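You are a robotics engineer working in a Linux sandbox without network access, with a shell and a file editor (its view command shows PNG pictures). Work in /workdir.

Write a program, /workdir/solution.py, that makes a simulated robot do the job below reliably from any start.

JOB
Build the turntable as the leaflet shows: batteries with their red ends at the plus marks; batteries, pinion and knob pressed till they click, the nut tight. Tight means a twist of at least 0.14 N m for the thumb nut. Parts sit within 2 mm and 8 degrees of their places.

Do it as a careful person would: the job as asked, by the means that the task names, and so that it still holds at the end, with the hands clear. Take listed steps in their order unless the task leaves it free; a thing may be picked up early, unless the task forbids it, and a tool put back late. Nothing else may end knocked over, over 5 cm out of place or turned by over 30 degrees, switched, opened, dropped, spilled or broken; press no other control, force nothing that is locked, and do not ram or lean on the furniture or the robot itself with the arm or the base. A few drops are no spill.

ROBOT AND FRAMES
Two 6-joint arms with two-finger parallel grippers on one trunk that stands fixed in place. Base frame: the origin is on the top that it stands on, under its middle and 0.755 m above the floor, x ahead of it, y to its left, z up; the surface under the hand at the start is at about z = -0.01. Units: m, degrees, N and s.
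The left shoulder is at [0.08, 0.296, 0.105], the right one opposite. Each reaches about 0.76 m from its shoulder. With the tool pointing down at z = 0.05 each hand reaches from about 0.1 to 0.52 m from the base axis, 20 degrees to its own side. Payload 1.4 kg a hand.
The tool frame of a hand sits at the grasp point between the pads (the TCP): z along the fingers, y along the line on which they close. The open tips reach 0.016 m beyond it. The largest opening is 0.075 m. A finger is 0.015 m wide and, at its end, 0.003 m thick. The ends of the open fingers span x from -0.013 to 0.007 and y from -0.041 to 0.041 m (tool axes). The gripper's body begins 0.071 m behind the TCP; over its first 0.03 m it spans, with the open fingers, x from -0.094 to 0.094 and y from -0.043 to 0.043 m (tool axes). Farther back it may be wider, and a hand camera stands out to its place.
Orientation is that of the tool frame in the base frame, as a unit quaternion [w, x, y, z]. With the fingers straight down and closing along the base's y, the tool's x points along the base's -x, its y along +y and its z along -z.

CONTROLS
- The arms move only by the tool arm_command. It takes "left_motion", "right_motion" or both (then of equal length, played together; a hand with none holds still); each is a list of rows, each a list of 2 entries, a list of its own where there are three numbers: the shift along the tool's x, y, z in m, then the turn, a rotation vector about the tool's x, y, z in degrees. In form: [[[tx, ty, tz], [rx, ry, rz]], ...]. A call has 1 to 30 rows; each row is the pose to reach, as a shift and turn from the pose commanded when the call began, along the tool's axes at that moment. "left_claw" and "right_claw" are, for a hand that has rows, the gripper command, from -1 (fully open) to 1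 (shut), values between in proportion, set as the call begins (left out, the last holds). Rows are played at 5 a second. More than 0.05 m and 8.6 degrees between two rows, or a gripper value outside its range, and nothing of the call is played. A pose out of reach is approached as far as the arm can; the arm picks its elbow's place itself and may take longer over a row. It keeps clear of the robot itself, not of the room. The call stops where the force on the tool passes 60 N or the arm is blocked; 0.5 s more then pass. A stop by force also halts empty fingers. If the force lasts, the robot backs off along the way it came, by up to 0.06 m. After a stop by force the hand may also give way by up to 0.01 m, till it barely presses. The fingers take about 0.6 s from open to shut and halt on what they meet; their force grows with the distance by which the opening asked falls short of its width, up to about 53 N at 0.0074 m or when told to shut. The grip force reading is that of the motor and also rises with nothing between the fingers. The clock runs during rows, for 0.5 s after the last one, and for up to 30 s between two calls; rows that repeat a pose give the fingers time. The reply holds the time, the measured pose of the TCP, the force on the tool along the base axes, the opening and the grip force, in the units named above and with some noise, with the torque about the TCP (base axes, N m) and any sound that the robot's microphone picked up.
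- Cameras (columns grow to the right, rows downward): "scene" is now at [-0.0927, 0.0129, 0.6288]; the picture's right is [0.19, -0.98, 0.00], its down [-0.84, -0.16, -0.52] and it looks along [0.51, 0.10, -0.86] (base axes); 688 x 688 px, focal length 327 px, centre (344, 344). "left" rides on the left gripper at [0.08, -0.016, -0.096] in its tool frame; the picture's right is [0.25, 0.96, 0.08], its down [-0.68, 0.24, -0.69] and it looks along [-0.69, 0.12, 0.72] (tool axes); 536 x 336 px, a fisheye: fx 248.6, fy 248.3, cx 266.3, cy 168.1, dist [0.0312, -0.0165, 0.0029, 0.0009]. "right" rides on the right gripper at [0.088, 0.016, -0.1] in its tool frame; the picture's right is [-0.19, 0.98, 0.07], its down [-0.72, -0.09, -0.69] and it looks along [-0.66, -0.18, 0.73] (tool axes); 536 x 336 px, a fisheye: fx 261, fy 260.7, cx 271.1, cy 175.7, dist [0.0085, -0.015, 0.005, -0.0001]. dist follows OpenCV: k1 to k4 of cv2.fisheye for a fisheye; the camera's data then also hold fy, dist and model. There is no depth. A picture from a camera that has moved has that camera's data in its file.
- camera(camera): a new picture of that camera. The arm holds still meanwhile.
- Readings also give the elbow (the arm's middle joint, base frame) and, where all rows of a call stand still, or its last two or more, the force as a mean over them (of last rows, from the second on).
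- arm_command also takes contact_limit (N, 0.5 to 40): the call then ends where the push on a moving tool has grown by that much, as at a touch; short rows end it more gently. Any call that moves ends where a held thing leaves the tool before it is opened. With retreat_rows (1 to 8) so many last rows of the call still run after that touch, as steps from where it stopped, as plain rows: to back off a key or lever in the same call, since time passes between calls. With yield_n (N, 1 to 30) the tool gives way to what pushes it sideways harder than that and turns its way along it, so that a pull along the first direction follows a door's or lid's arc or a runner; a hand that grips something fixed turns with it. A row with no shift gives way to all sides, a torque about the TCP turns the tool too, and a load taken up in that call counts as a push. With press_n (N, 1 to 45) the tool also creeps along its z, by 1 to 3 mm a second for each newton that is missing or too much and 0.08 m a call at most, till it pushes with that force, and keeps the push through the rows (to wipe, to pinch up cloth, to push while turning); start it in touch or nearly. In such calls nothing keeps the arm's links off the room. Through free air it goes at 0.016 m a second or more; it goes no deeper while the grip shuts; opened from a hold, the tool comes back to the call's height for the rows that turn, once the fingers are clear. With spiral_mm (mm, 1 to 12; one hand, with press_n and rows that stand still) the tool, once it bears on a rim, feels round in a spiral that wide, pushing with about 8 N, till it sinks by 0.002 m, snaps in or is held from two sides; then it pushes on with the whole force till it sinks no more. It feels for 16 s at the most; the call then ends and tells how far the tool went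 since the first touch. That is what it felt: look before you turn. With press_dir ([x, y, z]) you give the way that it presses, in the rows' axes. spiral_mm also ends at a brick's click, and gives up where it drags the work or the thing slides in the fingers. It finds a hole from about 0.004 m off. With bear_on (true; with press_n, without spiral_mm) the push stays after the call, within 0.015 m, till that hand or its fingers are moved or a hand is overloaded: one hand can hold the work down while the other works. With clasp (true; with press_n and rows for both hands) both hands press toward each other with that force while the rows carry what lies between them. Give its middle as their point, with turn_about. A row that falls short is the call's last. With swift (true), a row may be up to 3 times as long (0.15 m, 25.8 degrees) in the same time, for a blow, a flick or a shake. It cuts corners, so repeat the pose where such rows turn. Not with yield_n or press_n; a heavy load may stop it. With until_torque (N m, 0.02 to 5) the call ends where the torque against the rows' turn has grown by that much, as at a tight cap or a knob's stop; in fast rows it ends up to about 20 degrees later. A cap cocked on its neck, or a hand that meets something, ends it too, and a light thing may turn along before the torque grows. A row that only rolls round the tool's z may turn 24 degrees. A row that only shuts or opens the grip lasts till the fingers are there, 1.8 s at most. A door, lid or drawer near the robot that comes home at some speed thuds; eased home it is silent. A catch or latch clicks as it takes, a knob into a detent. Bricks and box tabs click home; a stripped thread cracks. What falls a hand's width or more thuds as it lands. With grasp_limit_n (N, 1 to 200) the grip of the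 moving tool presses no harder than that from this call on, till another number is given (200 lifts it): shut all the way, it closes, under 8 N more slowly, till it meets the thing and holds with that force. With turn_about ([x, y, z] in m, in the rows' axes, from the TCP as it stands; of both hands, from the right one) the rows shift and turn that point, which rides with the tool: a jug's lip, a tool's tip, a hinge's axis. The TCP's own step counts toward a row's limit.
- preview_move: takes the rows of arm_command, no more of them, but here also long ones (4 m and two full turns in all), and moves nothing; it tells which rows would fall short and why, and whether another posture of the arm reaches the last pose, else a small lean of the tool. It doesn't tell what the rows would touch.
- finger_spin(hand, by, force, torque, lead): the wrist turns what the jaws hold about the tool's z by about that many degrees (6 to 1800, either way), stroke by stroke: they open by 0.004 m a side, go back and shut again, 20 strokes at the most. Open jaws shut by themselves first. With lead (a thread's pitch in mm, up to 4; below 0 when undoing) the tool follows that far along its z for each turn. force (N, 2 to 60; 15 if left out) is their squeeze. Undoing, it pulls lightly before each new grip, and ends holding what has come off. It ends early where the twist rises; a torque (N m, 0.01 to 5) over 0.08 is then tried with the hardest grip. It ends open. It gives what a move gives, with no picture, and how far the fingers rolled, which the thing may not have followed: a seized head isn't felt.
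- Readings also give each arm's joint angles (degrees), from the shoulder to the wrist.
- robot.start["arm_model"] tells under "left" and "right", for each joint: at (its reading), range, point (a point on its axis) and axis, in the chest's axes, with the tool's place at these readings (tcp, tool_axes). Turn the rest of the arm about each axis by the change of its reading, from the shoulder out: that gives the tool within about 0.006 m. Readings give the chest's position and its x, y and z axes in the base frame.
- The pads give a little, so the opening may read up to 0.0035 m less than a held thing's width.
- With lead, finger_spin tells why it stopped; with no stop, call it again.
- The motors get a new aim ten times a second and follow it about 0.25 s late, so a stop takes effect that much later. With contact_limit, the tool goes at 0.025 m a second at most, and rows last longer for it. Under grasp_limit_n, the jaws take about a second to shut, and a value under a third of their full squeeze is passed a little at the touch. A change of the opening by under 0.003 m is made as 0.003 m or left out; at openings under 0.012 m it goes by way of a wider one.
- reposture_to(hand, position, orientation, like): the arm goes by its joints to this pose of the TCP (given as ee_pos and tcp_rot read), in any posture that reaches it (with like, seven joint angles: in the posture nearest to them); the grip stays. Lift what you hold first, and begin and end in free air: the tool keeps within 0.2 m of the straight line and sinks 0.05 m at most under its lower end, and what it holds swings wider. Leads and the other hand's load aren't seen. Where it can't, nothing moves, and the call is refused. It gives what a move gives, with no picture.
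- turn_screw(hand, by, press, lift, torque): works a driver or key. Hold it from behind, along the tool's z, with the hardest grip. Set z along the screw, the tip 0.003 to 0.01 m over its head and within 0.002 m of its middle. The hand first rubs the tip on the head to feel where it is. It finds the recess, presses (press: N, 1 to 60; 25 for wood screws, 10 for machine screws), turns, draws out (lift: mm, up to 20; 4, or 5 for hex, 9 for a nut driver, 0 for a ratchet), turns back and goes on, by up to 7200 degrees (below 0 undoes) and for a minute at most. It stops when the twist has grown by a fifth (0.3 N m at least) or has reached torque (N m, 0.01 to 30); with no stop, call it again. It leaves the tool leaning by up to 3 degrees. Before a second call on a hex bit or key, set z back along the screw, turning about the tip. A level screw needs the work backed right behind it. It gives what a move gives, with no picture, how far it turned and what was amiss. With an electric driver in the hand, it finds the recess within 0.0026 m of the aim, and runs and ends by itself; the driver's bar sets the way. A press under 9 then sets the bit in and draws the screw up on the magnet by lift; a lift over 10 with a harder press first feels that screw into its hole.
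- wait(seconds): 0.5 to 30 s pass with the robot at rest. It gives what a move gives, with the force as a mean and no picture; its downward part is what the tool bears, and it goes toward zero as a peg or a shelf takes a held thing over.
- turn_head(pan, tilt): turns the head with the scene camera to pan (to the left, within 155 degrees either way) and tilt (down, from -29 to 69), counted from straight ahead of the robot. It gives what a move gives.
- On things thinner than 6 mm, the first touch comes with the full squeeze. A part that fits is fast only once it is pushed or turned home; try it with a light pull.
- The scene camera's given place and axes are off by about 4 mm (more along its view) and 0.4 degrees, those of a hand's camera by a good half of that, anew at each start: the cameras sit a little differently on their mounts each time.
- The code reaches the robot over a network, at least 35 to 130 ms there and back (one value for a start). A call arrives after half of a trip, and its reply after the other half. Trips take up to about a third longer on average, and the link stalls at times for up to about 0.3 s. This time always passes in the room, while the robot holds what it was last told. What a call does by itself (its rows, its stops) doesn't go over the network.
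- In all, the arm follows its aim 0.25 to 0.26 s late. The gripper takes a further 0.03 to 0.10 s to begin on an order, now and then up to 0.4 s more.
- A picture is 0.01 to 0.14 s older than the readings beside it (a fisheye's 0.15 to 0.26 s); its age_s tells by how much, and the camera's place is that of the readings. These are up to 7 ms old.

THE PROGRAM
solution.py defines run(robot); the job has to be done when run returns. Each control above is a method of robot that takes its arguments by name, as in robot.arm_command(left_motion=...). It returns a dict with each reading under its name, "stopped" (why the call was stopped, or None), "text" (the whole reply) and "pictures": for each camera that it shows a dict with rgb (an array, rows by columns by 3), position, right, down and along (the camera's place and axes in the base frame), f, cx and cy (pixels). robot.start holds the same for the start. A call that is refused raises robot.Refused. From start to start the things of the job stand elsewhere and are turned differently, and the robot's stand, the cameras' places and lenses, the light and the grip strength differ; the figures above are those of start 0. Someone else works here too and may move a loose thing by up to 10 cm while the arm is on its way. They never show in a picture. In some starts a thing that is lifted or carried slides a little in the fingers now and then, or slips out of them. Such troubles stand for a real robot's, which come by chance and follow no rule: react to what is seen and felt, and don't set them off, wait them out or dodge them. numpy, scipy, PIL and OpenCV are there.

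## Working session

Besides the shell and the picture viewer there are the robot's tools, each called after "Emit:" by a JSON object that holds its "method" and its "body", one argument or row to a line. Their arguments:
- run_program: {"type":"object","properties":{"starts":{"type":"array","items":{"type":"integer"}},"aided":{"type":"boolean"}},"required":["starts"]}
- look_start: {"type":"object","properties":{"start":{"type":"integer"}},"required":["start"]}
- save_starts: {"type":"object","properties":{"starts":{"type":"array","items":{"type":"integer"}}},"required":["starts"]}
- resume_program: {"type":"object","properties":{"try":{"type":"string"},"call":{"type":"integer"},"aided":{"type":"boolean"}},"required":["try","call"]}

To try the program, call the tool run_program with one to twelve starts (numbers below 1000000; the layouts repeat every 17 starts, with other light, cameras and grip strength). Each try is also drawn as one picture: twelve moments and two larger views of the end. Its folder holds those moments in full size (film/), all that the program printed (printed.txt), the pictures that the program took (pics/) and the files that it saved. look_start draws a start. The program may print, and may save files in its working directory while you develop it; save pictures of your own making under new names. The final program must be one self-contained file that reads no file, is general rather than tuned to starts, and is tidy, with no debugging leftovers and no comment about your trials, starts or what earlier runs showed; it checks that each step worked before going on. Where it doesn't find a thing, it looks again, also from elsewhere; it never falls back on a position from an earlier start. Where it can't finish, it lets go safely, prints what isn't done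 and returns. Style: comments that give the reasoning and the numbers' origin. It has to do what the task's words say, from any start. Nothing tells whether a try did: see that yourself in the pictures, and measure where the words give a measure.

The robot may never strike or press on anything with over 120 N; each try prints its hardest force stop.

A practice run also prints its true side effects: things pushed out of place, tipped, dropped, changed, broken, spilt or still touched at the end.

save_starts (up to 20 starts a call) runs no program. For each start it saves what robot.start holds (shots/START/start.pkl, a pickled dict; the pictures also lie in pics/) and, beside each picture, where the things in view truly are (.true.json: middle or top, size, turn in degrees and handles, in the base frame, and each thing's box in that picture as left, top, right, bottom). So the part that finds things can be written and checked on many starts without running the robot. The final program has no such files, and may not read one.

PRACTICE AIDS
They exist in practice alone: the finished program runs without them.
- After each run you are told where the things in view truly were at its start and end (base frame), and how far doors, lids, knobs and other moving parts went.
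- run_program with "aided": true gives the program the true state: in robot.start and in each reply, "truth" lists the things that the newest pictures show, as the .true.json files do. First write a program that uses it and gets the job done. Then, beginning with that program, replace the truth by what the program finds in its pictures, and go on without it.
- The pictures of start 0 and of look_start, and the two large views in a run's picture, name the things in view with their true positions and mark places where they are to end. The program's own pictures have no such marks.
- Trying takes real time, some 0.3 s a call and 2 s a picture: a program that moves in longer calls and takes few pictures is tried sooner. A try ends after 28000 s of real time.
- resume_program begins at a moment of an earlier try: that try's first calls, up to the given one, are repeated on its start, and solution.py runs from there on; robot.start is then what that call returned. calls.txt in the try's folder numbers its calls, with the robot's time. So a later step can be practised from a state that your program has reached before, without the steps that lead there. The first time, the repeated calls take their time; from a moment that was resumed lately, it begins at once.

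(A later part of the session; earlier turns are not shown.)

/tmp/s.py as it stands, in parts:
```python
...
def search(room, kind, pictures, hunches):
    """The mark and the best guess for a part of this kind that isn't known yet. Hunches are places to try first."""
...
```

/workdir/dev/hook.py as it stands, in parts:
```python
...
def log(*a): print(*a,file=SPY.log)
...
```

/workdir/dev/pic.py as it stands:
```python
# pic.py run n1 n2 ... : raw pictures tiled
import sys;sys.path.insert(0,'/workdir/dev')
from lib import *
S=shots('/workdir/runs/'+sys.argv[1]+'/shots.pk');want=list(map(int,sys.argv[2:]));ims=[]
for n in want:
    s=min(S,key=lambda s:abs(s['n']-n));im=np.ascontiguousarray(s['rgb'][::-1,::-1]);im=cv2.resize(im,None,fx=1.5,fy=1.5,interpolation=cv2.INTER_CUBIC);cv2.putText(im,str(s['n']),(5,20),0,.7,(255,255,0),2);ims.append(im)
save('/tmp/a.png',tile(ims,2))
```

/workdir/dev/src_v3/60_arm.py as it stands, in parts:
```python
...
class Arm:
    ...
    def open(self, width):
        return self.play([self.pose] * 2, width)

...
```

Emit:
{"method": "run_program", "body": {
  "starts": [19,25,27,33,182,92,102,79,199,166]
}}

```text
start 19: the program ran to its end; ended at 1363 s after 898 calls; force stops 0; side effects: none; picture: runs/051_start19/film.png
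truly, at the start (base frame, m): motor middle [0.292, 0.034, 0.012], turned 138.0 degrees; blue gear middle [0.018, 0.524, 0.003], turned -24.0 degrees; yellow gear middle [0.238, 0.374, 0.012], turned 179.0 degrees; red gear middle [0.237, 0.462, 0.013], turned 143.0 degrees; ball post middle [0.173, 0.408, 0.028], turned 10.0 degrees; ball post middle [0.146, 0.425, 0.028], turned 131.0 degrees; ball post middle [0.138, 0.506, 0.028], turned 140.0 degrees; ball post middle [0.223, 0.602, 0.028], turned -10.0 degrees; platter middle [0.374, -0.292, 0.016], turned 16.0 degrees; pinion middle [0.206, 0.001, 0.002], turned -163.0 degrees; battery middle [0.467, -0.15, 0.012], turned 152.0 degrees; battery middle [0.161, 0.015, 0.003], turned 70.0 degrees; battery middle [0.476, -0.03, 0.012], turned 36.0 degrees; thumb nut middle [0.186, -0.272, 0.01], turned 133.0 degrees; speed knob middle [0.313, -0.132, 0.013], turned -165.0 degrees; turntable leaflet middle [0.372, 0.552, 0.137], turned -85.0 degrees
truly, at the end (base frame, m): motor middle [0.304, 0.277, 0.027], turned 137.0 degrees; ball post middle [0.336, 0.29, 0.034], turned -29.0 degrees; ball post middle [0.346, 0.167, 0.034], turned 95.0 degrees; ball post middle [0.205, 0.279, 0.034], turned -135.0 degrees; platter middle [0.276, 0.224, 0.068], turned 71.0 degrees; battery middle [0.224, 0.219, 0.022], turned -85.0 degrees; thumb nut middle [0.276, 0.223, 0.087], turned 58.0 degrees; speed knob middle [0.199, 0.127, 0.055], turned 104.0 degrees; turntable leaflet middle [0.372, 0.552, 0.137], turned -85.0 degrees; turntable housing middle [0.276, 0.223, 0.048], turned -85.0 degrees; blue backdrop board middle [0.329, 0.184, 0.005], turned -85.0 degrees; carton leaflet middle [0.259, -0.272, -0.207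], turned -175.0 degrees
Trying again, as the pinion isn't where it was.
built

start 25: the program ran to its end; ended at 1408 s after 927 calls; force stops 0; side effects: none; picture: runs/051_start25/film.png
truly, at the start (base frame, m): motor middle [0.184, -0.146, 0.015], turned -137.0 degrees; blue gear middle [0.292, 0.321, 0.006], turned -135.0 degrees; yellow gear middle [0.316, 0.534, 0.006], turned 114.0 degrees; red gear middle [0.31, 0.433, 0.008], turned -58.0 degrees; ball post middle [0.238, 0.329, 0.022], turned 26.0 degrees; ball post middle [0.249, 0.431, 0.022], turned 50.0 degrees; ball post middle [0.204, 0.197, 0.022], turned 11.0 degrees; ball post middle [0.23, 0.55, 0.022], turned -145.0 degrees; platter middle [0.407, -0.337, 0.01], turned 22.0 degrees; pinion middle [0.274, -0.059, -0.004], turned 90.0 degrees; battery middle [0.482, -0.112, 0.006], turned -27.0 degrees; battery middle [0.15, -0.264, 0.004], turned 5.0 degrees; battery middle [0.496, -0.05, 0.006], turned -173.0 degrees; thumb nut middle [0.391, -0.089, -0.002], turned -102.0 degrees; speed knob middle [0.385, 0.0, -0.002], turned 96.0 degrees; turntable housing middle [0.316, 0.161, 0.042], turned -94.0 degrees
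truly, at the end (base frame, m): ball post middle [0.377, 0.094, 0.028], turned -8.0 degrees; platter middle [0.316, 0.16, 0.062], turned -121.0 degrees; thumb nut middle [0.316, 0.161, 0.082], turned 126.0 degrees; speed knob middle [0.226, 0.078, 0.049], turned 91.0 degrees; turntable leaflet middle [0.461, 0.471, 0.132], turned -94.0 degrees; turntable housing middle [0.316, 0.161, 0.042], turned -94.0 degrees; blue backdrop board middle [0.363, 0.114, 0.0], turned -94.0 degrees
Trying again, as the hand doesn't get down to the battery.
Trying again, as the hand has met something.
built

start 27: the program ran to its end; ended at 1423 s after 969 calls; force stops 0; side effects: none; picture: runs/051_start27/film.png
truly, at the start (base frame, m): motor middle [0.294, -0.146, 0.016], turned -113.0 degrees; blue gear middle [0.302, 0.33, 0.007], turned -14.0 degrees; yellow gear middle [0.293, 0.546, 0.007], turned -52.0 degrees; red gear middle [0.313, 0.43, 0.008], turned 46.0 degrees; ball post middle [0.257, 0.377, 0.022], turned 147.0 degrees; ball post middle [0.216, 0.421, 0.022], turned 39.0 degrees; ball post middle [0.244, 0.433, 0.022], turned -28.0 degrees; ball post middle [0.225, 0.526, 0.022], turned -35.0 degrees; platter middle [0.389, -0.34, 0.011], turned -152.0 degrees; pinion middle [0.123, -0.203, -0.003], turned 44.0 degrees; battery middle [0.494, -0.058, 0.007], turned 80.0 degrees; battery middle [0.2, -0.345, 0.007], turned 102.0 degrees; battery middle [0.442, -0.004, 0.007], turned -119.0 degrees; thumb nut middle [0.159, -0.359, 0.007], turned -18.0 degrees; speed knob middle [0.182, -0.279, 0.008], turned 125.0 degrees; turntable leaflet middle [0.457, 0.49, 0.132], turned -94.0 degrees
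truly, at the end (base frame, m): ball post middle [0.384, 0.237, 0.028], turned 78.0 degrees; ball post middle [0.244, 0.122, 0.028], turned -39.0 degrees; ball post middle [0.376, 0.113, 0.028], turned -80.0 degrees; ball post middle [0.252, 0.246, 0.028], turned -107.0 degrees; platter middle [0.314, 0.18, 0.063], turned 62.0 degrees; battery middle [0.236, 0.185, 0.017], turned -93.0 degrees; battery middle [0.262, 0.183, 0.017], turned -94.0 degrees; thumb nut middle [0.314, 0.18, 0.082], turned -177.0 degrees; speed knob middle [0.224, 0.096, 0.05], turned 147.0 degrees; turntable leaflet middle [0.457, 0.49, 0.132], turned -94.0 degrees; turntable housing middle [0.314, 0.18, 0.042], turned -94.0 degrees; blue backdrop board middle [0.361, 0.133, 0.0], turned -94.0 degrees; carton leaflet middle [0.225, -0.308, -0.212], turned 176.0 degrees
Trying again, as the battery leaves the hand less room than it seemed.
Trying again, as the motor leaves the hand less room than it seemed.
built

start 33: the simulator could not run this start; take another

start 182: the program ran to its end; ended at 1546 s after 1024 calls; force stops 0; side effects: none; picture: runs/051_start182/film.png
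truly, at the start (base frame, m): motor middle [0.232, 0.018, 0.008], turned -53.0 degrees; blue gear middle [0.25, 0.589, 0.008], turned 155.0 degrees; yellow gear middle [0.21, 0.385, 0.008], turned -78.0 degrees; red gear middle [0.248, 0.45, 0.01], turned -14.0 degrees; ball post middle [0.115, 0.185, 0.0], turned -99.0 degrees; ball post middle [0.229, 0.511, 0.024], turned 20.0 degrees; ball post middle [0.173, 0.447, 0.024], turned 170.0 degrees; ball post middle [0.175, 0.542, 0.024], turned 88.0 degrees; platter middle [0.334, -0.337, 0.012], turned -12.0 degrees; pinion middle [0.153, -0.024, -0.002], turned 144.0 degrees; battery middle [0.438, -0.131, 0.008], turned 113.0 degrees; battery middle [0.297, -0.059, -0.001], turned 17.0 degrees; battery middle [0.4, -0.035, 0.008], turned 85.0 degrees; thumb nut middle [0.119, -0.354, 0.008], turned 0.0 degrees; speed knob middle [0.161, -0.237, 0.009], turned 60.0 degrees; turntable leaflet middle [0.406, 0.506, 0.133], turned -93.0 degrees
truly, at the end (base frame, m): ball post middle [0.33, 0.127, 0.03], turned -59.0 degrees; ball post middle [0.199, 0.133, 0.03], turned -14.0 degrees; platter middle [0.268, 0.192, 0.064], turned 154.0 degrees; battery middle [0.19, 0.196, 0.018], turned -93.0 degrees; thumb nut middle [0.268, 0.192, 0.083], turned -153.0 degrees; speed knob middle [0.179, 0.107, 0.051], turned 56.0 degrees; turntable leaflet middle [0.406, 0.506, 0.133], turned -93.0 degrees; turntable housing middle [0.268, 0.192, 0.044], turned -93.0 degrees; blue backdrop board middle [0.316, 0.147, 0.001], turned -93.0 degrees
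built

start 92: the simulator could not run this start; take another

start 102: the simulator could not run this start; take another

start 79: the program ran to its end; ended at 1465 s after 969 calls; force stops 0; side effects: none; picture: runs/051_start79/film.png
truly, at the start (base frame, m): motor middle [0.18, -0.161, 0.02], turned -18.0 degrees; blue gear middle [0.262, 0.625, 0.011], turned -67.0 degrees; yellow gear middle [0.268, 0.348, 0.011], turned 95.0 degrees; red gear middle [0.265, 0.42, 0.013], turned -42.0 degrees; ball post middle [0.225, 0.36, 0.027], turned -55.0 degrees; ball post middle [0.165, 0.234, 0.018], turned 6.0 degrees; ball post middle [0.204, 0.435, 0.027], turned -119.0 degrees; ball post middle [0.128, 0.497, 0.018], turned -37.0 degrees; platter middle [0.421, -0.343, 0.015], turned 143.0 degrees; pinion middle [0.248, 0.02, 0.001], turned 7.0 degrees; battery middle [0.353, -0.021, 0.002], turned -10.0 degrees; battery middle [0.478, -0.056, 0.011], turned -147.0 degrees; battery middle [0.42, -0.04, 0.011], turned -111.0 degrees; thumb nut middle [0.189, -0.283, 0.012], turned 87.0 degrees; speed knob middle [0.164, -0.339, 0.012], turned -121.0 degrees; turntable housing middle [0.298, 0.167, 0.047], turned -92.0 degrees
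truly, at the end (base frame, m): ball post middle [0.361, 0.103, 0.033], turned -103.0 degrees; ball post middle [0.229, 0.107, 0.033], turned 156.0 degrees; ball post middle [0.233, 0.231, 0.033], turned -132.0 degrees; platter middle [0.298, 0.166, 0.067], turned 154.0 degrees; battery middle [0.219, 0.169, 0.021], turned -91.0 degrees; battery middle [0.245, 0.168, 0.021], turned -92.0 degrees; thumb nut middle [0.297, 0.167, 0.086], turned -12.0 degrees; speed knob middle [0.211, 0.08, 0.054], turned -108.0 degrees; turntable leaflet middle [0.429, 0.483, 0.137], turned -92.0 degrees; turntable housing middle [0.297, 0.167, 0.047], turned -92.0 degrees; blue backdrop board middle [0.346, 0.122, 0.005], turned -92.0 degrees
Trying again, as the battery isn't where it was.
Trying again, as there is no free way for the hand.
built

start 199: the program ran to its end; ended at 1626 s after 1047 calls; force stops 0; side effects: none; picture: runs/051_start199/film.png
truly, at the start (base frame, m): motor middle [0.232, 0.018, 0.008], turned -53.0 degrees; blue gear middle [0.25, 0.589, 0.008], turned 155.0 degrees; yellow gear middle [0.21, 0.385, 0.008], turned -78.0 degrees; red gear middle [0.248, 0.45, 0.01], turned -14.0 degrees; ball post middle [0.107, 0.18, 0.0], turned -88.0 degrees; ball post middle [0.229, 0.511, 0.024], turned 20.0 degrees; ball post middle [0.173, 0.447, 0.024], turned 170.0 degrees; ball post middle [0.175, 0.542, 0.024], turned 88.0 degrees; platter middle [0.334, -0.337, 0.012], turned -12.0 degrees; pinion middle [0.153, -0.024, -0.002], turned 144.0 degrees; battery middle [0.438, -0.131, 0.008], turned 113.0 degrees; battery middle [0.297, -0.059, -0.001], turned 17.0 degrees; battery middle [0.4, -0.035, 0.008], turned 85.0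 degrees; thumb nut middle [0.119, -0.354, 0.008], turned 0.0 degrees; speed knob middle [0.161, -0.237, 0.009], turned 60.0 degrees; turntable leaflet middle [0.406, 0.506, 0.133], turned -93.0 degrees
truly, at the end (base frame, m): ball post middle [0.198, 0.133, 0.03], turned -17.0 degrees; platter middle [0.267, 0.191, 0.064], turned 154.0 degrees; battery middle [0.189, 0.195, 0.018], turned -93.0 degrees; thumb nut middle [0.267, 0.191, 0.083], turned -160.0 degrees; speed knob middle [0.179, 0.107, 0.051], turned 167.0 degrees; turntable leaflet middle [0.406, 0.506, 0.133], turned -93.0 degrees; turntable housing middle [0.267, 0.191, 0.044], turned -93.0 degrees; blue backdrop board middle [0.315, 0.146, 0.001], turned -93.0 degrees
Trying again, as a pose was out of reach.
built

start 166: the program ran to its end; ended at 1724 s after 1114 calls; force stops 0; side effects: none; picture: runs/051_start166/film.png
truly, at the start (base frame, m): motor middle [0.344, -0.035, 0.01], turned -77.0 degrees; blue gear middle [0.128, 0.507, 0.001], turned -66.0 degrees; yellow gear middle [0.205, 0.004, 0.001], turned 178.0 degrees; red gear middle [0.345, 0.389, 0.011], turned 173.0 degrees; ball post middle [0.244, 0.319, 0.025], turned -162.0 degrees; ball post middle [0.265, 0.433, 0.025], turned -9.0 degrees; ball post middle [0.222, 0.478, 0.001], turned -102.0 degrees; ball post middle [0.222, 0.509, 0.016], turned 165.0 degrees; platter middle [0.369, -0.355, 0.014], turned 26.0 degrees; pinion middle [0.384, -0.019, 0.0], turned -105.0 degrees; battery middle [0.52, -0.041, 0.01], turned -46.0 degrees; battery middle [0.383, -0.105, 0.001], turned -101.0 degrees; battery middle [0.437, -0.096, 0.009], turned 4.0 degrees; thumb nut middle [0.272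, -0.438, 0.01], turned -63.0 degrees; speed knob middle [0.153, -0.316, 0.003], turned 86.0 degrees; turntable housing middle [0.341, 0.149, 0.045], turned -96.0 degrees
truly, at the end (base frame, m): ball post middle [0.399, 0.08, 0.031], turned -64.0 degrees; ball post middle [0.282, 0.217, 0.031], turned -89.0 degrees; ball post middle [0.268, 0.094, 0.031], turned 60.0 degrees; platter middle [0.342, 0.149, 0.066], turned 149.0 degrees; battery middle [0.263, 0.157, 0.02], turned -96.0 degrees; battery middle [0.289, 0.154, 0.02], turned -96.0 degrees; thumb nut middle [0.341, 0.149, 0.085], turned -115.0 degrees; speed knob middle [0.248, 0.069, 0.053], turned -94.0 degrees; turntable leaflet middle [0.496, 0.454, 0.135], turned -96.0 degrees; turntable housing middle [0.341, 0.149, 0.045], turned -96.0 degrees; blue backdrop board middle [0.386, 0.101, 0.003], turned -96.0 degrees; carton leaflet middle [0.233, -0.334, -0.209], turned 174.0 degrees
Trying again, as the speed knob isn't where it was.
Trying again, as the speed knob leaves the hand less room than it seemed.
Trying again, as the hand doesn't get down to the speed knob.
built
```

```bash
cd /workdir && cp -r src dev/src_v10; W=170 dev/odd 051 | grep -v "^CHECK\|^thumb nut.*TIGHT" | sed 's/ load[0-9.]*//;s/ hous[0-9.]*//'
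```

```text
== 051_start166
ends-0.0/0.8 ends-0.2/0.9 ends-0.2/0.8 ends-0.6/0.9 ends-0.0/0.9 ends-0.1/0.5 ends-0.1/0.7 ends-0.1/0.4 ends-0.2/0.5 ends-0.3/0.7
battery #157 m.93 m.89 g g g rel3.3 P1 low7.1 <snap F8.7>
battery #207 m.9 m.83 g rel1.6 P1 low5.8 <snap F15.6>
battery #277 m.96 m.87 g rel2.4 P1 low5.8 <snap F16.3>
pinion #352 m.65 m.55 g rel0.3 P1 low-1.3 <snap F20.2>
yellow gear #419 m.39 m.49 g g g rel0.2 P2 low0.5 SEAT-0.1/0.73
ball post #627 m.52 m.61 g rel25.4 down3.4 m.84
speed knob #758 m.29 m.22 TROUBLE the speed knob isn't where it was ends0.0/0.8 ends0.0/0.8 ends0.0/0.7 ends0.0/0.7 ends0.0/0.8 ends0.3/0.9
speed knob #794 m.9 m.82 TROUBLE the speed knob leaves the hand less room than it seemed
speed knob #803 m.71 m.72 g g g TROUBLE the hand doesn't get down to the speed knob
speed knob #828 m.66 m.53 g g g rel2.0 down1.3 m.65
speed knob #868 m.91 m.89 g rel9.0 down4.2 m.89
speed knob #900 m.96 m.95 g rel5.5 P1 low1.5 <snap F15.3>
== 051_start182
ball post 0 0.51; ball post 1 0.61; ends-0.0/0.7 ends-0.4/0.9 ends-0.5/0.7 ends-0.7/0.9
battery #150 m.7 m.65 g rel3.2 P1 low4.9 <snap F19.3>
battery #185 m.8 m.78 g rel1.7 P1 low5.4 <snap F10.8>
battery #250 m.79 m.75 g rel0.9 P1 low5.9 <snap F10.4>
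pinion #321 m.86 m.61 g g rel0.3 P1 low2.1 <snap F36.2>
ball post #604 m.65 m.71 g g g rel0.2 down2.7 m.75
ball post #644 m.79 m.7 g rel13.6 down1.8 m.84
platter #713 m.88 m.92 g g rel0.0 down8.7 m.84
speed knob #817 m.97 m.99 g rel0.6 P1 low0.4 <snap F22.9>
thumb nut #854 m.81 m.74 g g g rel2.2 down3.7 m.76
== 051_start19
battery #134 m.71 m.75 g rel5.1 P1 low5.7 <snap F11.1>
battery #168 m.9 m.79 g g g rel2.7 down3.1 m.87
battery #206 m.85 m.66 g rel2.3 P1 low5.8 <snap F12.5>
battery #269 m.88 m.83 g rel2.4 P1 low5.7 <snap F9.8>
pinion #338 m.1 TROUBLE the pinion isn't where it was
pinion #352 m.73 m.61 g rel0.3 P1 low1.1 <snap F13.7>
speed knob #711 m.96 m.94 g rel0.1 P1 low1.4 <snap F34.2>
== 051_start199
ball post 1 0.51; ball post 2 0.57; ends-0.0/0.7 ends-0.1/0.8 ends-0.1/0.7 ends-0.1/0.8 ends-0.1/0.6 ends-0.1/0.8
battery #156 m.94 m.84 g rel3.6 P1 low4.9 <snap F3.2>
battery #189 m.81 m.82 g rel2.0 P1 low6.2 <snap F6.4>
battery #252 m.94 m.84 g rel1.8 P1 low5.5 <snap F9.0>
pinion #323 m.83 m.68 g rel0.3 P1 low2.0 <snap F16.2>
ball post #514 m.84 m.84 g g rel0.0 P1 low1.2 SEAT0.1/0.78
ball post #594 m.89 OOR#631 m.82 OOR#633 TROUBLE a pose was out of reach
ball post #668 m.78 m.84 g rel11.8 down3.5 m.78
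speed knob #821 m.97 m.99 g rel0.4 P1 low0.9 <snap F14.1>
thumb nut #859 m.83 m.66 g g g rel1.7 down-0.9 m.76
== 051_start25
battery #131 m.85 m.85 g g g TROUBLE the hand doesn't get down to the battery
battery #186 m.76 m.73 g rel3.5 P1 low4.1 <snap F11.0>
battery #256 m.87 m.8 g rel2.1 P1 low4.9 <snap F10.0>
battery #317 m.8 m.78 g rel2.3 P1 low4.9 <snap F11.0>
pinion #388 m.81 m.6 g rel0.4 P1 low0.4 <snap F25.7>
red gear #494 m.7 m.62 g rel1.1 P1 low29.4 low29.4 low7.8 low-0.8 SEAT-0.8/0.67
ball post #663 m.83 m.79 TROUBLE the hand has met something
platter #734 m.93 m.93 g g g rel0.1 P2 low0.7 SEAT0.3/0.86
speed knob #786 m.99 m.99 g rel0.5 <snap F5.2> P1 low-0.1
== 051_start27
battery #136 m.96 m.69 g rel3.5 P1 low6.0 <snap F12.8>
battery #172 m.79 m.77 TROUBLE the battery leaves the hand less room than it seemed
battery #206 m.61 m.56 g rel1.0 P2 low5.4 <snap F13.2>
battery #246 m.76 m.75 g g g rel0.0 down5.9 m.67
battery #284 m.7 m.67 g rel1.5 P1 low3.8 <snap F10.5>
motor #315 m.63 m.55 TROUBLE the motor leaves the hand less room than it seemed
pinion #385 m.83 m.59 g rel0.3 P3 low0.5 <snap F31.8> <pop F3.3>
speed knob #771 m.94 m.0 g rel0.0 down0.5 m.97
speed knob #798 m.99 m.99 g rel0.4 P1 low1.7 <snap F26.3>
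thumb nut #836 m.79 m.75 g rel0.3 down0.6 m.49
== 051_start79
battery #134 m.83 m.82 g rel3.4 P1 low5.6 <snap F13.3>
battery #167 m.93 m.09 TROUBLE the battery isn't where it was
battery #187 m.97 m.74 g rel1.4 P1 low7.0 <snap F13.6>
battery #228 m.84 m.77 g g rel2.5 down5.2 m.74
battery #259 m.97 m.89 g rel2.9 P2 low6.4 <snap F16.7>
motor #300 TROUBLE there is no free way for the hand
motor #303 m.72 m.75 g g g rel0.4 P1 low-0.5 SEAT0.4/0.89
pinion #352 m.84 m.61 g rel0.3 P1 low0.1 <snap F10.5>
speed knob #775 m.97 m.97 g rel0.1 P1 low1.7 <snap F17.5>
```

```bash
cd /workdir && grep -l "pop" runs/*/log.txt; n=$(grep "pop" runs/051_start27/log.txt | head -1 | awk '{print substr($1,2)}'); dev/lg 051_start27 $((n-28)) $((n+3)) 200 | grep -v "^housing\|^slid"; cat dev/ov.py
```

```text
runs/039_start13/log.txt
runs/051_start27/log.txt
 #403 t621.9 l 4 [4.4 -2.6 43.6] -> [349.5 220.4 77.9] F [-0.2, 0.0, -0.3] w 11.8 51.9 
 #404 t622.9 l 2 [0.9 -0.4 3.4] -> [348. 219.9 73. ] F [-2.3, 0.6, -0.4] w 11.8 52.3 
 #405 t623.9 l 2 [-0.7 1.1 -1.3] -> [348.2 220.9 72.7] F [-0.4, 0.2, -0.3] w 11.8 52.5 
 #406 t626.5 l 10 [0.2 -0.7 11.4] -> [350.4 220.1 62.9] F [0.6, -0.3, 0.5] w 11.8 52.0 
load pinion [-1.52 0.05 19.08] [0.01 0. -1. ] [0.33 0.05 0.12 -0. -0.03 0. ] 0.56 32
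PECK hover [1.7 -0.14 6.41]
 #408 t629.4 l 10 [2.4 -1.2 8.2] -> [349.3 220.3 55.7] F [0.5, 0.1, 1.7] w 11.8 51.8 
 #409 t630.4 l 2 [0.3 -0.2 2.5] -> [349.3 220.2 55.5] F [1.1, -1.3, 4.0] w 11.8 51.5 
load pinion [-1.39 0.34 18.97] [0.01 0. -1. ] [0.19 0.34 0.23 -0. -0.01 0. ] 0.56 32
PECK [0. 0.] [0.22 0.55 -1.49] 2.3 [1.1 -1.3 4. ]
 #411 t633.3 l 10 [-1. -0.1 -2.2] -> [349.3 219.9 55.4] F [-0.1, 0.0, 2.8] w 11.8 52.1 
 #412 t634.2 l 2 [0.3 -0.2 2.5] -> [349.4 219.8 55.2] F [1.4, 0.1, 4.5] w 11.8 51.8 
load pinion [-0.29 0.19 17.51] [0.01 0. -1. ] [0.06 0.09 -0.03 -0. -0.03 0. ] 0.65 31
PECK [0. 0.] [-0.78 0.49 -0.02] 2.3 [1.4 0.1 4.5]
 #414 t637.2 l 10 [-1. 0.2 -2.2] -> [351. 219.9 54.6] F [0.2, 0.7, 0.3] w 11.8 52.3 
 #415 t638.2 l 2 [0.3 -0.2 2.5] -> [350.8 219.6 51.3] F [-0.1, 0.3, 0.9] w 11.8 52.7 
 #416 t639.1 l 2 [0.3 -0.2 2.5] -> [350.4 219.7 49.5] F [-0.4, 0.2, 0.4] w 11.8 52.2 
load pinion [0.04 0.35 17.57] [0.01 0. -1. ] [-0.31 0.16 -0.08 -0.01 -0.02 0. ] 0.86 28
PECK [0.25 0. ] [0.56 0.53 -6.16] 0.7 [-0.4 0.2 0.4]
 #418 t640.4 l 2 [0.4 -0.5 2.5] -> [350.4 219.3 47.3] F [0.6, -0.1, 3.1] w 11.8 52.0 
 #419 t641.4 l 2 [0.4 -0.4 2.4] -> [350.4 219.2 47.2] F [1.4, 0.6, 4.1] w 11.8 52.2 
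 #420 t642.4 l 2 [0.5 -0.3 2.4] -> [350.5 219.2 46.9] F [1.4, 0.1, 6.9] w 11.8 51.3 
load pinion [0.28 0.26 17.68] [0.01 0. -1. ] [-0.55 0.08 -0.19 -0.01 -0.03 0. ] 0.69 32
LOWER [-0.19 0.14 0.47] 4.6 [1.4 0.1 6.9]
 #422 t643.7 l 2 [-0.5 0.3 -4.6] -> [350.3 219.2 47.3] F [1.0, -0.1, 2.6] w 11.8 51.7 
 #423 t644.9 l 3 [4.3 -2.5 7.8] -> [349.7 218.6 46.4] F [1.2, -0.5, 6.6] w 11.8 52.1 
 #424 t646.1 l 3 [4.4 -2.4 7.7] -> [349.3 218.7 45.1] F [0.9, 0.1, 9.7] w 11.8 52.1 
 #425 t647.3 l 3 [4.4 -2.4 7.6] -> [349.1 218.6 44.3] F [1.3, -0.1, 14.8] w 11.8 51.8 
 #426 t648.5 l 3 [4.5 -2.3 7.6] -> [348.7 218.3 43.3] F [1.8, -1.1, 19.2] w 11.8 51.3 
 #427 t649.6 l 3 [4.6 -2.2 7.5] -> [349. 218.3 42. ] F [0.3, 0.2, 22.3] w 11.8 52.5 
 #428 t650.8 l 3 [4.6 -2.2 7.5] -> [346.5 218.8 38.2] F [2.2, 0.0, 26.5] w 11.8 51.8 
 #429 t652.0 l 3 [4.7 -2.1 7.4] -> [346.2 218.4 36.7] F [3.9, -0.3, 29.7] w 11.8 52.4 
 #430 t653.2 l 3 [4.7 -2.1 7.4] -> [345.9 218.2 33.2] F [3.7, 0.0, 31.8] w 11.8 51.8 heard: snap
 #431 t655.8 l 10 [-30. 14.6 -62.6] -> [349.7 219.1 45.5] F [1.4, 0.0, 3.3] w 11.8 51.9 heard: pop
PRESS True
 #432 t657.2 l 3 [0. 0. 0.] {'claw': 0.52} -> [349.1 219.5 45. ] F [-0.4, 0.9, 0.9] w 17.6 0.3 
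 #433 t658.5 l 4 [-4.6 2.8 -44.8] -> [348.4 219.6 84.1] F [-0.1, 0.4, -0.1] w 17.6 0.1 
CHECKPOINT blue gear 433 t 658.5 cpu 142 09:13:37
plan blue gear [301.68 332.29 7.78] 1 2.3 [[302.0, 332.0, 1.0], (0, 0.0, 11.0), [360.0, 203.0, 29.0]]
first grasp 0.1 z [0. 0. -1.] y [-0.93 0.37 -0. ] 30
 #434 t663.1 l 16 [152. 83.3 -8.8] {'claw': 0.2} -> [252. 363.4 86.6] F [1.4, 0.5, 0.3] w 29.7 0.1 
# ov.py run from to [pattern] ... : montage of overlays
import sys,glob,cv2,numpy as np
a=sys.argv[1:];size=int(a.pop(0));ims=[]
while a:
    r,lo,hi=a[:3];a=a[3:];seen=set()
    for f in sorted(glob.glob(f'/workdir/runs/{r}/o*.jpg')):
        n=int(f.split('/o')[-1][:4])
        if int(lo)<=n<=int(hi): ims.append(cv2.resize(cv2.imread(f),(size,size),interpolation=cv2.INTER_AREA))
c=1300//size
while len(ims)%c: ims.append(0*ims[0])
cv2.imwrite('/tmp/a.png',np.vstack([np.hstack(ims[k:k+c]) for k in range(0,len(ims),c)]))
```

```bash
cd /workdir && n=$(grep "pop" runs/039_start13/log.txt | head -1 | awk '{print substr($1,2)}'); dev/lg 039_start13 $((n-10)) $((n+4)) 200 | grep -v "^housing\|^slid"; grep -h "heard" runs/*/log.txt | sed 's/.*heard: //' | cut -c1-40 | sort | uniq -c
python - <<'P'
import glob,re,numpy as np
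for f in sorted(glob.glob('/workdir/runs/05[01]*/log.txt')+glob.glob('/workdir/runs/047*/log.txt')):
    buf=[];o=[]
    for l in open(f):
        if l.startswith('CHECKPOINT'): k=l.split()[1]
        if l.startswith('LOWER'): buf=[]
        m=re.search(r'-> \[(.*?)\] F (\[.*?\])',l)
        if m: buf.append((np.array(m[1].split(),float),eval(m[2])))
        if l.startswith('PRESS') and k in('pinion','speed'): o.append(f"{k} n{len(buf)-2} F{buf[-2][1][2]:.0f} d{(buf[-2][0]-buf[0][0]).round(0)} end{(buf[-1][0]-buf[0][0]).round(1)} {buf[-1][1]}")
    print(f[14:-8],*o)
P
```

```text
      1 pop
    192 snap
047_start45 pinion n13 F55 d[ -4.   0. -16.] end[-1.2  0.4 -3.6] [0.2, -0.2, -0.6] speed n7 F30 d[-2.  2. -8.] end[ 0.5  0.4 -1.4] [0.6, -0.4, 1.3]
047_start46 pinion n6 F28 d[-0. -1. -4.] end[ 0.3  0.1 -1.3] [-1.3, 0.2, 1.8] speed n8 F34 d[-0.  1. -6.] end[ 0.6  0.  -1.8] [0.8, -0.2, 3.2]
047_start49
047_start52 pinion n3 F17 d[ 0.  0. -2.] end[-0.2  0.6 -1. ] [-1.6, 0.9, 2.3] speed n4 F21 d[ 0.  0. -3.] end[-0.4  0.1 -1.3] [0.7, -0.2, 5.1]
047_start55 pinion n4 F21 d[ 1. -0. -2.] end[-0.2 -0.4 -1.1] [0.5, 0.5, 3.9] speed n4 F21 d[ 1.  0. -2.] end[-0.2  0.1 -1.3] [1.1, -0.3, 2.6]
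047_start56 pinion n3 F14 d[-0. -0. -2.] end[-0.2  0.4 -1.3] [0.8, -0.8, 2.8] speed n4 F21 d[-0. -1. -2.] end[ 0.2  0.1 -1.2] [-0.2, -1.3, 3.8]
047_start57 pinion n4 F18 d[-0. -1. -4.] end[ 0.1  0.3 -1.5] [-1.2, 0.5, 2.0] speed n6 F26 d[-2.  1. -6.] end[ 0.3  0.3 -1.4] [0.0, 1.1, 1.8]
047_start58
047_start77 pinion n3 F14 d[-2.  0. -3.] end[-0.7  0.3 -1.1] [-0.2, 0.6, 3.8] speed n3 F12 d[ 0. -0. -2.] end[ 0.1 -0.1 -1.4] [0.8, -1.5, 1.6]
050_start62 pinion n5 F26 d[-0. -0. -4.] end[-0.2 -0.1 -1.1] [1.4, 0.6, 3.9] speed n8 F33 d[-2.  2. -9.] end[-0.2 -0.8 -1.3] [1.6, -2.5, 2.1]
050_start63 pinion n4 F20 d[ 1.  0. -2.] end[ 0.5  0.2 -1.3] [0.3, 0.8, 2.5]
050_start65 pinion n3 F16 d[ 1. -0. -2.] end[ 0.5 -0.1 -1. ] [0.5, -0.4, 2.6] speed n6 F27 d[-1. -1. -4.] end[-0.1 -0.2 -1.2] [3.0, -1.1, 2.8]
050_start66 pinion n5 F25 d[ 0. -1. -3.] end[ 0.3  0.6 -1.2] [0.6, -0.6, 3.2] speed n3 F13 d[ 0. -0. -2.] end[ 0.3  0.  -1.3] [-1.1, -0.8, 0.9]
050_start72 pinion n7 F31 d[-2. -1. -7.] end[ 0.  -0.9 -1.3] [0.1, 0.3, 3.1] speed n8 F31 d[-0.  1. -7.] end[ 0.1 -0.1 -1.3] [1.4, -2.5, 0.8]
050_start74 pinion n4 F20 d[-1. -1. -4.] end[-0.3  1.3 -1. ] [1.6, -1.1, 4.2] speed n5 F25 d[-1. -0. -3.] end[ 0.1 -0.1 -1.5] [0.3, 0.8, 1.7]
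050_start75 pinion n4 F19 d[ 1. -0. -2.] end[ 0.3  0.8 -1.3] [0.0, 0.2, 3.3]
050_start80 pinion n4 F20 d[ 0. -0. -2.] end[-0.3  0.1 -1.1] [1.6, -0.2, 2.7] speed n4 F18 d[ 1. -0. -2.] end[ 0.4 -0.2 -1.2] [1.7, -0.5, 5.1]
050_start81 pinion n8 F36 d[-1. -1. -8.] end[ 0.4  0.  -0.9] [-1.7, 1.3, 0.2] speed n3 F14 d[-2. -0. -4.] end[-0.6 -0.6 -1.5] [2.0, 3.1, 0.0]
051_start166 pinion n4 F20 d[-1. -0. -2.] end[-1.   0.3 -0.6] [1.9, -1.0, 2.5] speed n3 F15 d[-2.  0. -5.] end[ 0.3  0.6 -1.2] [1.3, 2.1, -2.0]
051_start182 pinion n8 F36 d[-2. -0. -6.] end[ 0.   0.1 -1.2] [-2.8, 0.7, -0.1] speed n5 F23 d[ 0. -2. -2.] end[ 0.4 -0.3 -1.3] [-1.0, 2.2, 0.4]
051_start19 pinion n3 F14 d[ 0. -1. -2.] end[ 0.2  0.  -1.1] [1.3, -0.3, 3.5] speed n8 F34 d[-1.  1. -6.] end[ 0.  -0.1 -1.2] [0.1, 0.7, -1.4]
051_start199 pinion n3 F16 d[ 0. -0. -2.] end[ 0.1 -0.3 -1.2] [1.7, 0.0, 3.9] speed n3 F14 d[ 1. -0. -2.] end[ 0.3 -0.2 -1.1] [1.0, -0.4, 3.6]
051_start25 pinion n5 F26 d[ 1.  0. -3.] end[ 0.2  0.1 -1.2] [1.4, 0.0, 3.5] speed n3 F14 d[ 0. -1. -1.] end[-0.2 -0.3 -0.2] [1.5, -1.2, 3.6]
051_start27 pinion n8 F32 d[ -4.  -1. -14.] end[-0.6 -0.1 -1.8] [1.4, 0.0, 3.3] speed n6 F26 d[-2.  1. -6.] end[ 0.5 -0.1 -0.9] [3.5, -3.0, 1.5]
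051_start79 pinion n3 F15 d[ 0.  0. -3.] end[ 0.   0.2 -1.2] [1.0, -1.1, 4.1] speed n4 F18 d[-1. -0. -2.] end[ 0.  0. -1.] [0.1, 1.7, 2.1]bash: ind_again(self.room,: arithmetic syntax error in expression (error token is "(self.room,")
```

```bash
cd /workdir && W=170 dev/tr 051_start25 2 14 8; echo; W=170 dev/tr 051_start25 1 26 0 | grep -v "^ #1[45][0-9] .* 2 \[" ; echo; grep -h "^cramp" runs/051*/log.txt | awk '$3>4' | tr '\n' ';'
```

```text
 #662 t973.9 l 4 [2.5 0.1 -45. ] -> [246.5 111.7 83.4] F [0.2, 0.8, -0.4] w 21.1 0.1 
SEAT ball post [0.09 -0.02 -0.04] [-0.04 -0.39 0. ] 0.81 43
CHECKPOINT ball post 663 t 973.9 cpu 212 09:21:25
plan ball post [209.01 196.96 19.2 ] 1 10.0 [[209.0, 197.0, -3.0], (0, 0.0, 29.0), [256.0, 226.0, 5.0]]
first grasp 8.0 z [-0. -0. -1.] y [0.72 -0.69 0. ] 30
 #664 t979.6 l 13 [38.7 46. -9.7] {'claw': 0.2} -> [247.2 169.2 98.4] F [1.4, -0.3, -0.1] w 30.0 0.1 
loose ball post [-4.05 -1.52 1.84] [-0.92 1.13 -0. ] 0.88 48 mark 0.83
 #666 t981.1 l 3 [0.2 -52.5 22.6] -> [208.2 206.4 78.3] F [1.3, -0.6, 0.7] w 30.0 0.1 
loose ball post [0.01 -0.74 0.09] [-0.36 -0.34 0.05] 0.86 63 mark 0.79
cramp 7.6 9.0 4.5
 #668 t982.6 l 3 [-1.3 1.9 22.6] -> [207.1 205.6 56.6] F [0.2, 0.7, 0.6] w 30.0 0.1 
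 #669 t983.6 l 2 [-0.9 0.9 1.2] -> [206.8 204.2 55.2] F [0.2, 1.3, 3.3] w 30.0 0.1 
 #670 t984.6 l 2 [0.6 0.8 13.8] -> [206.7 204. 54.4] F [-1.5, -0.8, 13.6] w 29.7 0.1 
 #671 t985.6 l 2 [0.9 0.7 17. ] -> [205.8 205.6 50.9] F [-5.9, -0.2, 29.9] w 29.4 0.0 
TROUBLE the hand has met something
 #672 t987.0 l 4 [-0.6 -1.6 -40. ] -> [207.3 205.5 62.8] F [-2.5, 1.8, -2.2] w 30.0 0.1 
CHECKPOINT ball post 672 t 987.0 cpu 214 09:21:48
plan ball post [205.28 195.19 21.12] 1 7.1 [[205.0, 195.0, -1.0], (0, 12.0, 30.0), [256.0, 226.0, 5.0]]
first grasp 3.0 z [0.19 0.02 -0.98] y [0.18 -0.98 0.02] 30
 #674 t990.6 l 6 [-30.6 39. -36.8] {'claw': 0.2} -> [216.6 154.7 96.3] F [-0.3, 2.9, -1.3] w 30.0 0.1 
loose ball post [-0.5 -0.27 -0.58] [1.03 0.11 -0.01] 0.96 53 mark 0.91
 #676 t992.1 l 3 [-2.1 -50. 20.4] -> [208.4 201. 78.9] F [0.4, -1.1, 0.7] w 30.0 0.1 
loose ball post [1. 1.02 -0.14] [-0.06 -0.64 -0.02] 0.91 57 mark 0.83

 #132 t274.5 l 10 [-100.5 -164. -59.3] -> [215.6 426.7 149.8] F [0.6, 0.8, 1.2] w 74.9 0.1 
 #133 t275.6 r 2 [1.8 -1.3 -3.2] {'claw': 0.12} -> [258. -300.1 149.9] F [2.1, 0.4, 1.0] w 32.7 0.1 
plan battery [147.57 -266.44 1.06] 1.3 15.7 [[123.0, -267.0, -2.0], (1, -75.0, 25.0), [176.0, -10.0, -4.0], (0, -90.0, 25.0), [293.0, 187.0, 15.0]]
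first grasp 4.6 z [-0.1 -0.31 -0.94] y [0.37 0.87 -0.33] 33
 #135 t279.7 r 10 [84.5 76.7 96.4] {'claw': 0.12} -> [170.6 -226.2 59.3] F [1.2, -1.4, 0.5] w 32.7 0.0 
loose battery [0.1 0.38 -0.6 ] [0.5 -2.26 -0.02] 0.94 88 mark 0.85
 #137 t281.8 r 6 [-7.4 -29.7 18. ] -> [161.6 -260.5 52.9] F [2.5, -0.2, 1.5] w 32.7 0.2 
loose battery [0.45 -0.28 -0.46] [-1.46 -1.47 0.12] 0.96 99 mark 0.85
cramp 0.1 0.4 4.0
 #139 t283.0 r 2 [6.8 -1.4 18.4] -> [153.9 -265.7 36.4] F [0.9, 0.6, -0.4] w 32.7 0.1 
at grasp [0.1 -1.26 -3.3 0.02 0.62 -0.34] 0.0
 #147 t290.4 r 3 [6.8 2. 19.4] -> [150.6 -267.3 21.2] F [1.8, 2.5, 3.0] w 32.7 0.0 
at grasp [-2.51 -1.06 -7.07 -0.42 0.08 -0.05] 0.0
at grasp [-3.23 0.26 -6.96 -0.49 -0.15 0.02] 0.0
TROUBLE the hand doesn't get down to the battery

cramp 0.3 6.1 7.6;cramp 7.4 7.7 3.0;cramp 1.7 7.1 4.2;cramp 3.9 5.3 2.9;cramp 7.6 9.0 4.5;cramp 0.0 4.1 8.9;cramp 0.1 inf 7.3;
```

```bash
cd /workdir && dev/lg 051_start25 139 175 150 | cut -c1-130; python dev/pic.py 051_start25 142 149 156 667
```

```text
 #139 t283.0 r 2 [6.8 -1.4 18.4] -> [153.9 -265.7 36.4] F [0.9, 0.6, -0.4] w 32.7 0.1 
 #140 t284.0 r 2 [1.1 -0. 0.1] -> [152.9 -265.2 36.2] F [1.2, 0.8, 0.4] w 32.7 0.0 
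 #141 t285.0 r 2 [5. 2.4 18.5] -> [147.9 -267.6 18. ] F [0.0, 0.3, 1.6] w 32.7 0.1 
 #142 t286.0 r 2 [0.2 1.5 4. ] -> [148.3 -267.4 17.5] F [0.1, 0.0, 6.5] w 32.3 0.1 
at grasp [0.1 -1.26 -3.3 0.02 0.62 -0.34] 0.0
 #144 t287.2 r 2 [-5.6 -2.5 -18.8] -> [150. -266.5 30.9] F [-0.7, -0.6, -1.3] w 32.7 0.0 
 #145 t288.2 r 2 [-3.4 0.7 -5.7] -> [155.5 -264.8 35.8] F [0.3, -0.2, -0.5] w 32.7 0.0 
 #146 t289.2 r 2 [1.4 -1.1 -0.2] -> [155.4 -264.9 37.2] F [0.4, 0.3, -0.3] w 32.7 0.1 
 #147 t290.4 r 3 [6.8 2. 19.4] -> [150.6 -267.3 21.2] F [1.8, 2.5, 3.0] w 32.7 0.0 
 #148 t291.4 r 2 [2.2 1.7 7.1] -> [151.5 -266.5 20.2] F [3.0, 0.4, 12.6] w 32.3 0.1 
at grasp [-2.51 -1.06 -7.07 -0.42 0.08 -0.05] 0.0
 #150 t292.6 r 2 [-3.5 -2.4 -15. ] -> [149.6 -266.9 25.7] F [-1.3, -2.6, -0.7] w 32.7 0.1 
 #151 t293.6 r 2 [-4.5 0.1 -10.6] -> [154.5 -264.2 34.4] F [0.4, 0.4, -0.9] w 32.7 0.0 
 #152 t294.6 r 2 [-0.3 -0.9 -1.2] -> [154.7 -264. 36.2] F [0.2, -0.9, -0.4] w 32.7 0.2 
 #153 t295.6 r 2 [5.5 1.9 18.8] -> [151.6 -265.6 20.9] F [1.5, -0.7, 4.8] w 32.7 0.0 
 #154 t296.6 r 2 [2.1 0.5 7.6] -> [152.5 -265.7 20.4] F [0.1, 0.3, 14.4] w 32.3 0.0 
at grasp [-3.23 0.26 -6.96 -0.49 -0.15 0.02] 0.0
TROUBLE the hand doesn't get down to the battery
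 #156 t298.2 r 4 [-14.5 -2.4 -40.2] -> [162.2 -261.5 50. ] F [-0.8, -0.7, -0.2] w 32.7 0.0 
CHECKPOINT battery 156 t 298.2 cpu 119 09:02:50
plan battery [498.12 -52.27 4.23] 1 inf []
plan battery [484.28 -113.44 4.1 ] 1 inf []
plan battery [149.52 -265.08 1.71] 1 inf []
plan battery [498.12 -52.27 4.23] 1.3 28.5 [[522.0, -50.0, 4.0], (0, 52, 42), [140.0, -94.0, -4.0], (0, 90.0, 25.0), [293.0, 187.0
first grasp 10.6 z [0.61 0.07 -0.79] y [-0.11 0.99 -0. ] 24
plan battery [484.28 -113.44 4.1 ] 1.3 21.3 [[462.0, -103.0, 4.0], (1, 120.0, 8.0), [140.0, -46.0, -4.0], (0, -90.0, 25.0), [293.0
first grasp 8.3 z [0.43 -0.2 -0.88] y [-0.71 -0.67 -0.2 ] 33
 #157 preview every row is in reach
plan battery [149.52 -265.08 1.71] 1.3 15.6 [[126.0, -266.0, -4.0], (1, -75.0, 42.0), [176.0, -10.0, -4.0], (0, -90.0, 25.0), [293
first grasp 4.5 z [-0. -0.21 -0.98] y [0.36 0.91 -0.2 ] 33
 #158 t329.8 r 3 [-7.2 36.8 -31.4] {'claw': 0.12} -> [184.3 -222.5 67.6] F [-1.1, -1.2, -0.8] w 32.7 0.1 
loose battery [-2.38 -1. 0.2 ] [-0.58 -0.03 0.03] 0.98 90 mark 0.87
 #160 t331.2 r 3 [0.8 -40.8 20.8] -> [169. -261.6 58.1] F [0.7, 0.7, 0.2] w 32.7 0.1 
loose battery [0.98 0.22 -0.32] [-0.31 -0.27 0.13] 0.9 99 mark 0.78
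cramp 0.8 1.6 1.9
 #162 t332.5 r 2 [0.2 1. 16.2] -> [169.6 -265.7 43. ] F [-0.3, 0.0, 1.2] w 32.7 0.0 
 #163 t333.5 r 2 [1.8 1.1 0.7] -> [168. -265.1 41.7] F [0.5, -0.1, 0.2] w 32.7 0.1 
 #164 t334.6 r 2 [4.8 2.1 18. ] -> [163.1 -265.6 24.9] F [0.6, -0.3, 0.6] w 32.7 0.1 
 #165 t335.6 r 2 [-0.3 1.1 5.3] -> [163.2 -265.7 20. ] F [-0.6, 0.0, 1.6] w 32.7 0.0 
at grasp [0.74 0.03 0.05 0.46 0.34 -0.2 ] 1.9
 #167 t336.7 r 2 [-0.6 0.6 2.1] {'claw': 0.28} -> [164.2 -265.4 18.9] F [0.7, 1.4, 3.4] w 26.7 0.1 
 #168 t337.7 r 2 [0.1 0.1 1.1] {'claw': 0.39} -> [165. -264.9 18.7] F [0.5, 1.2, 5.6] w 22.4 0.2 
 #169 t338.8 r 2 [0.7 -0.6 1.5] {'claw': 0.49} -> [164.8 -264.6 18.4] F [0.2, -1.1, 5.3] w 18.5 0.1 
 #170 t339.8 r 2 [0.4 -0.8 1.6] {'claw': 0.6} -> [165.8 -264.2 17.8] F [-0.2, 0.9, 9.4] w 14.9 0.9 
 #171 t341.4 r 5 [0. 0. 0.] {'claw': 1.0} -> [165.9 -263.9 17.7] F [0.9, 2.1, 6.4] w 13.2 53.0 
 #172 t343.0 r 5 [-4.6 -9.9 -48.9] -> [164.7 -265.7 59.9] F [0.3, -0.5, -1.5] w 12.9 52.6 
slid? 0.97 119 [-7.12 0.32 -4.75 0.4 10.09 -0.17]
load battery [47.28 0.2 15.97] [-1. -0.01 -0.08] [0. 0. 0. 0. 0. 0.] 0.97 119
release 0.2 [52.61 26.2 100.42 56.23 3.88 -52.06]
 #174 t346.1 r 10 [26.5 246.6 -63.8] -> [225.8 -19.4 60.7] F [-0.9, -1.8, -1.1] w 12.9 53.0 
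load battery [47.3 0.23 15.95] [-1. -0.01 -0.08] [-0.02 0.02 -0.02 0.19 0.02 -0. ] 0.95 118
```

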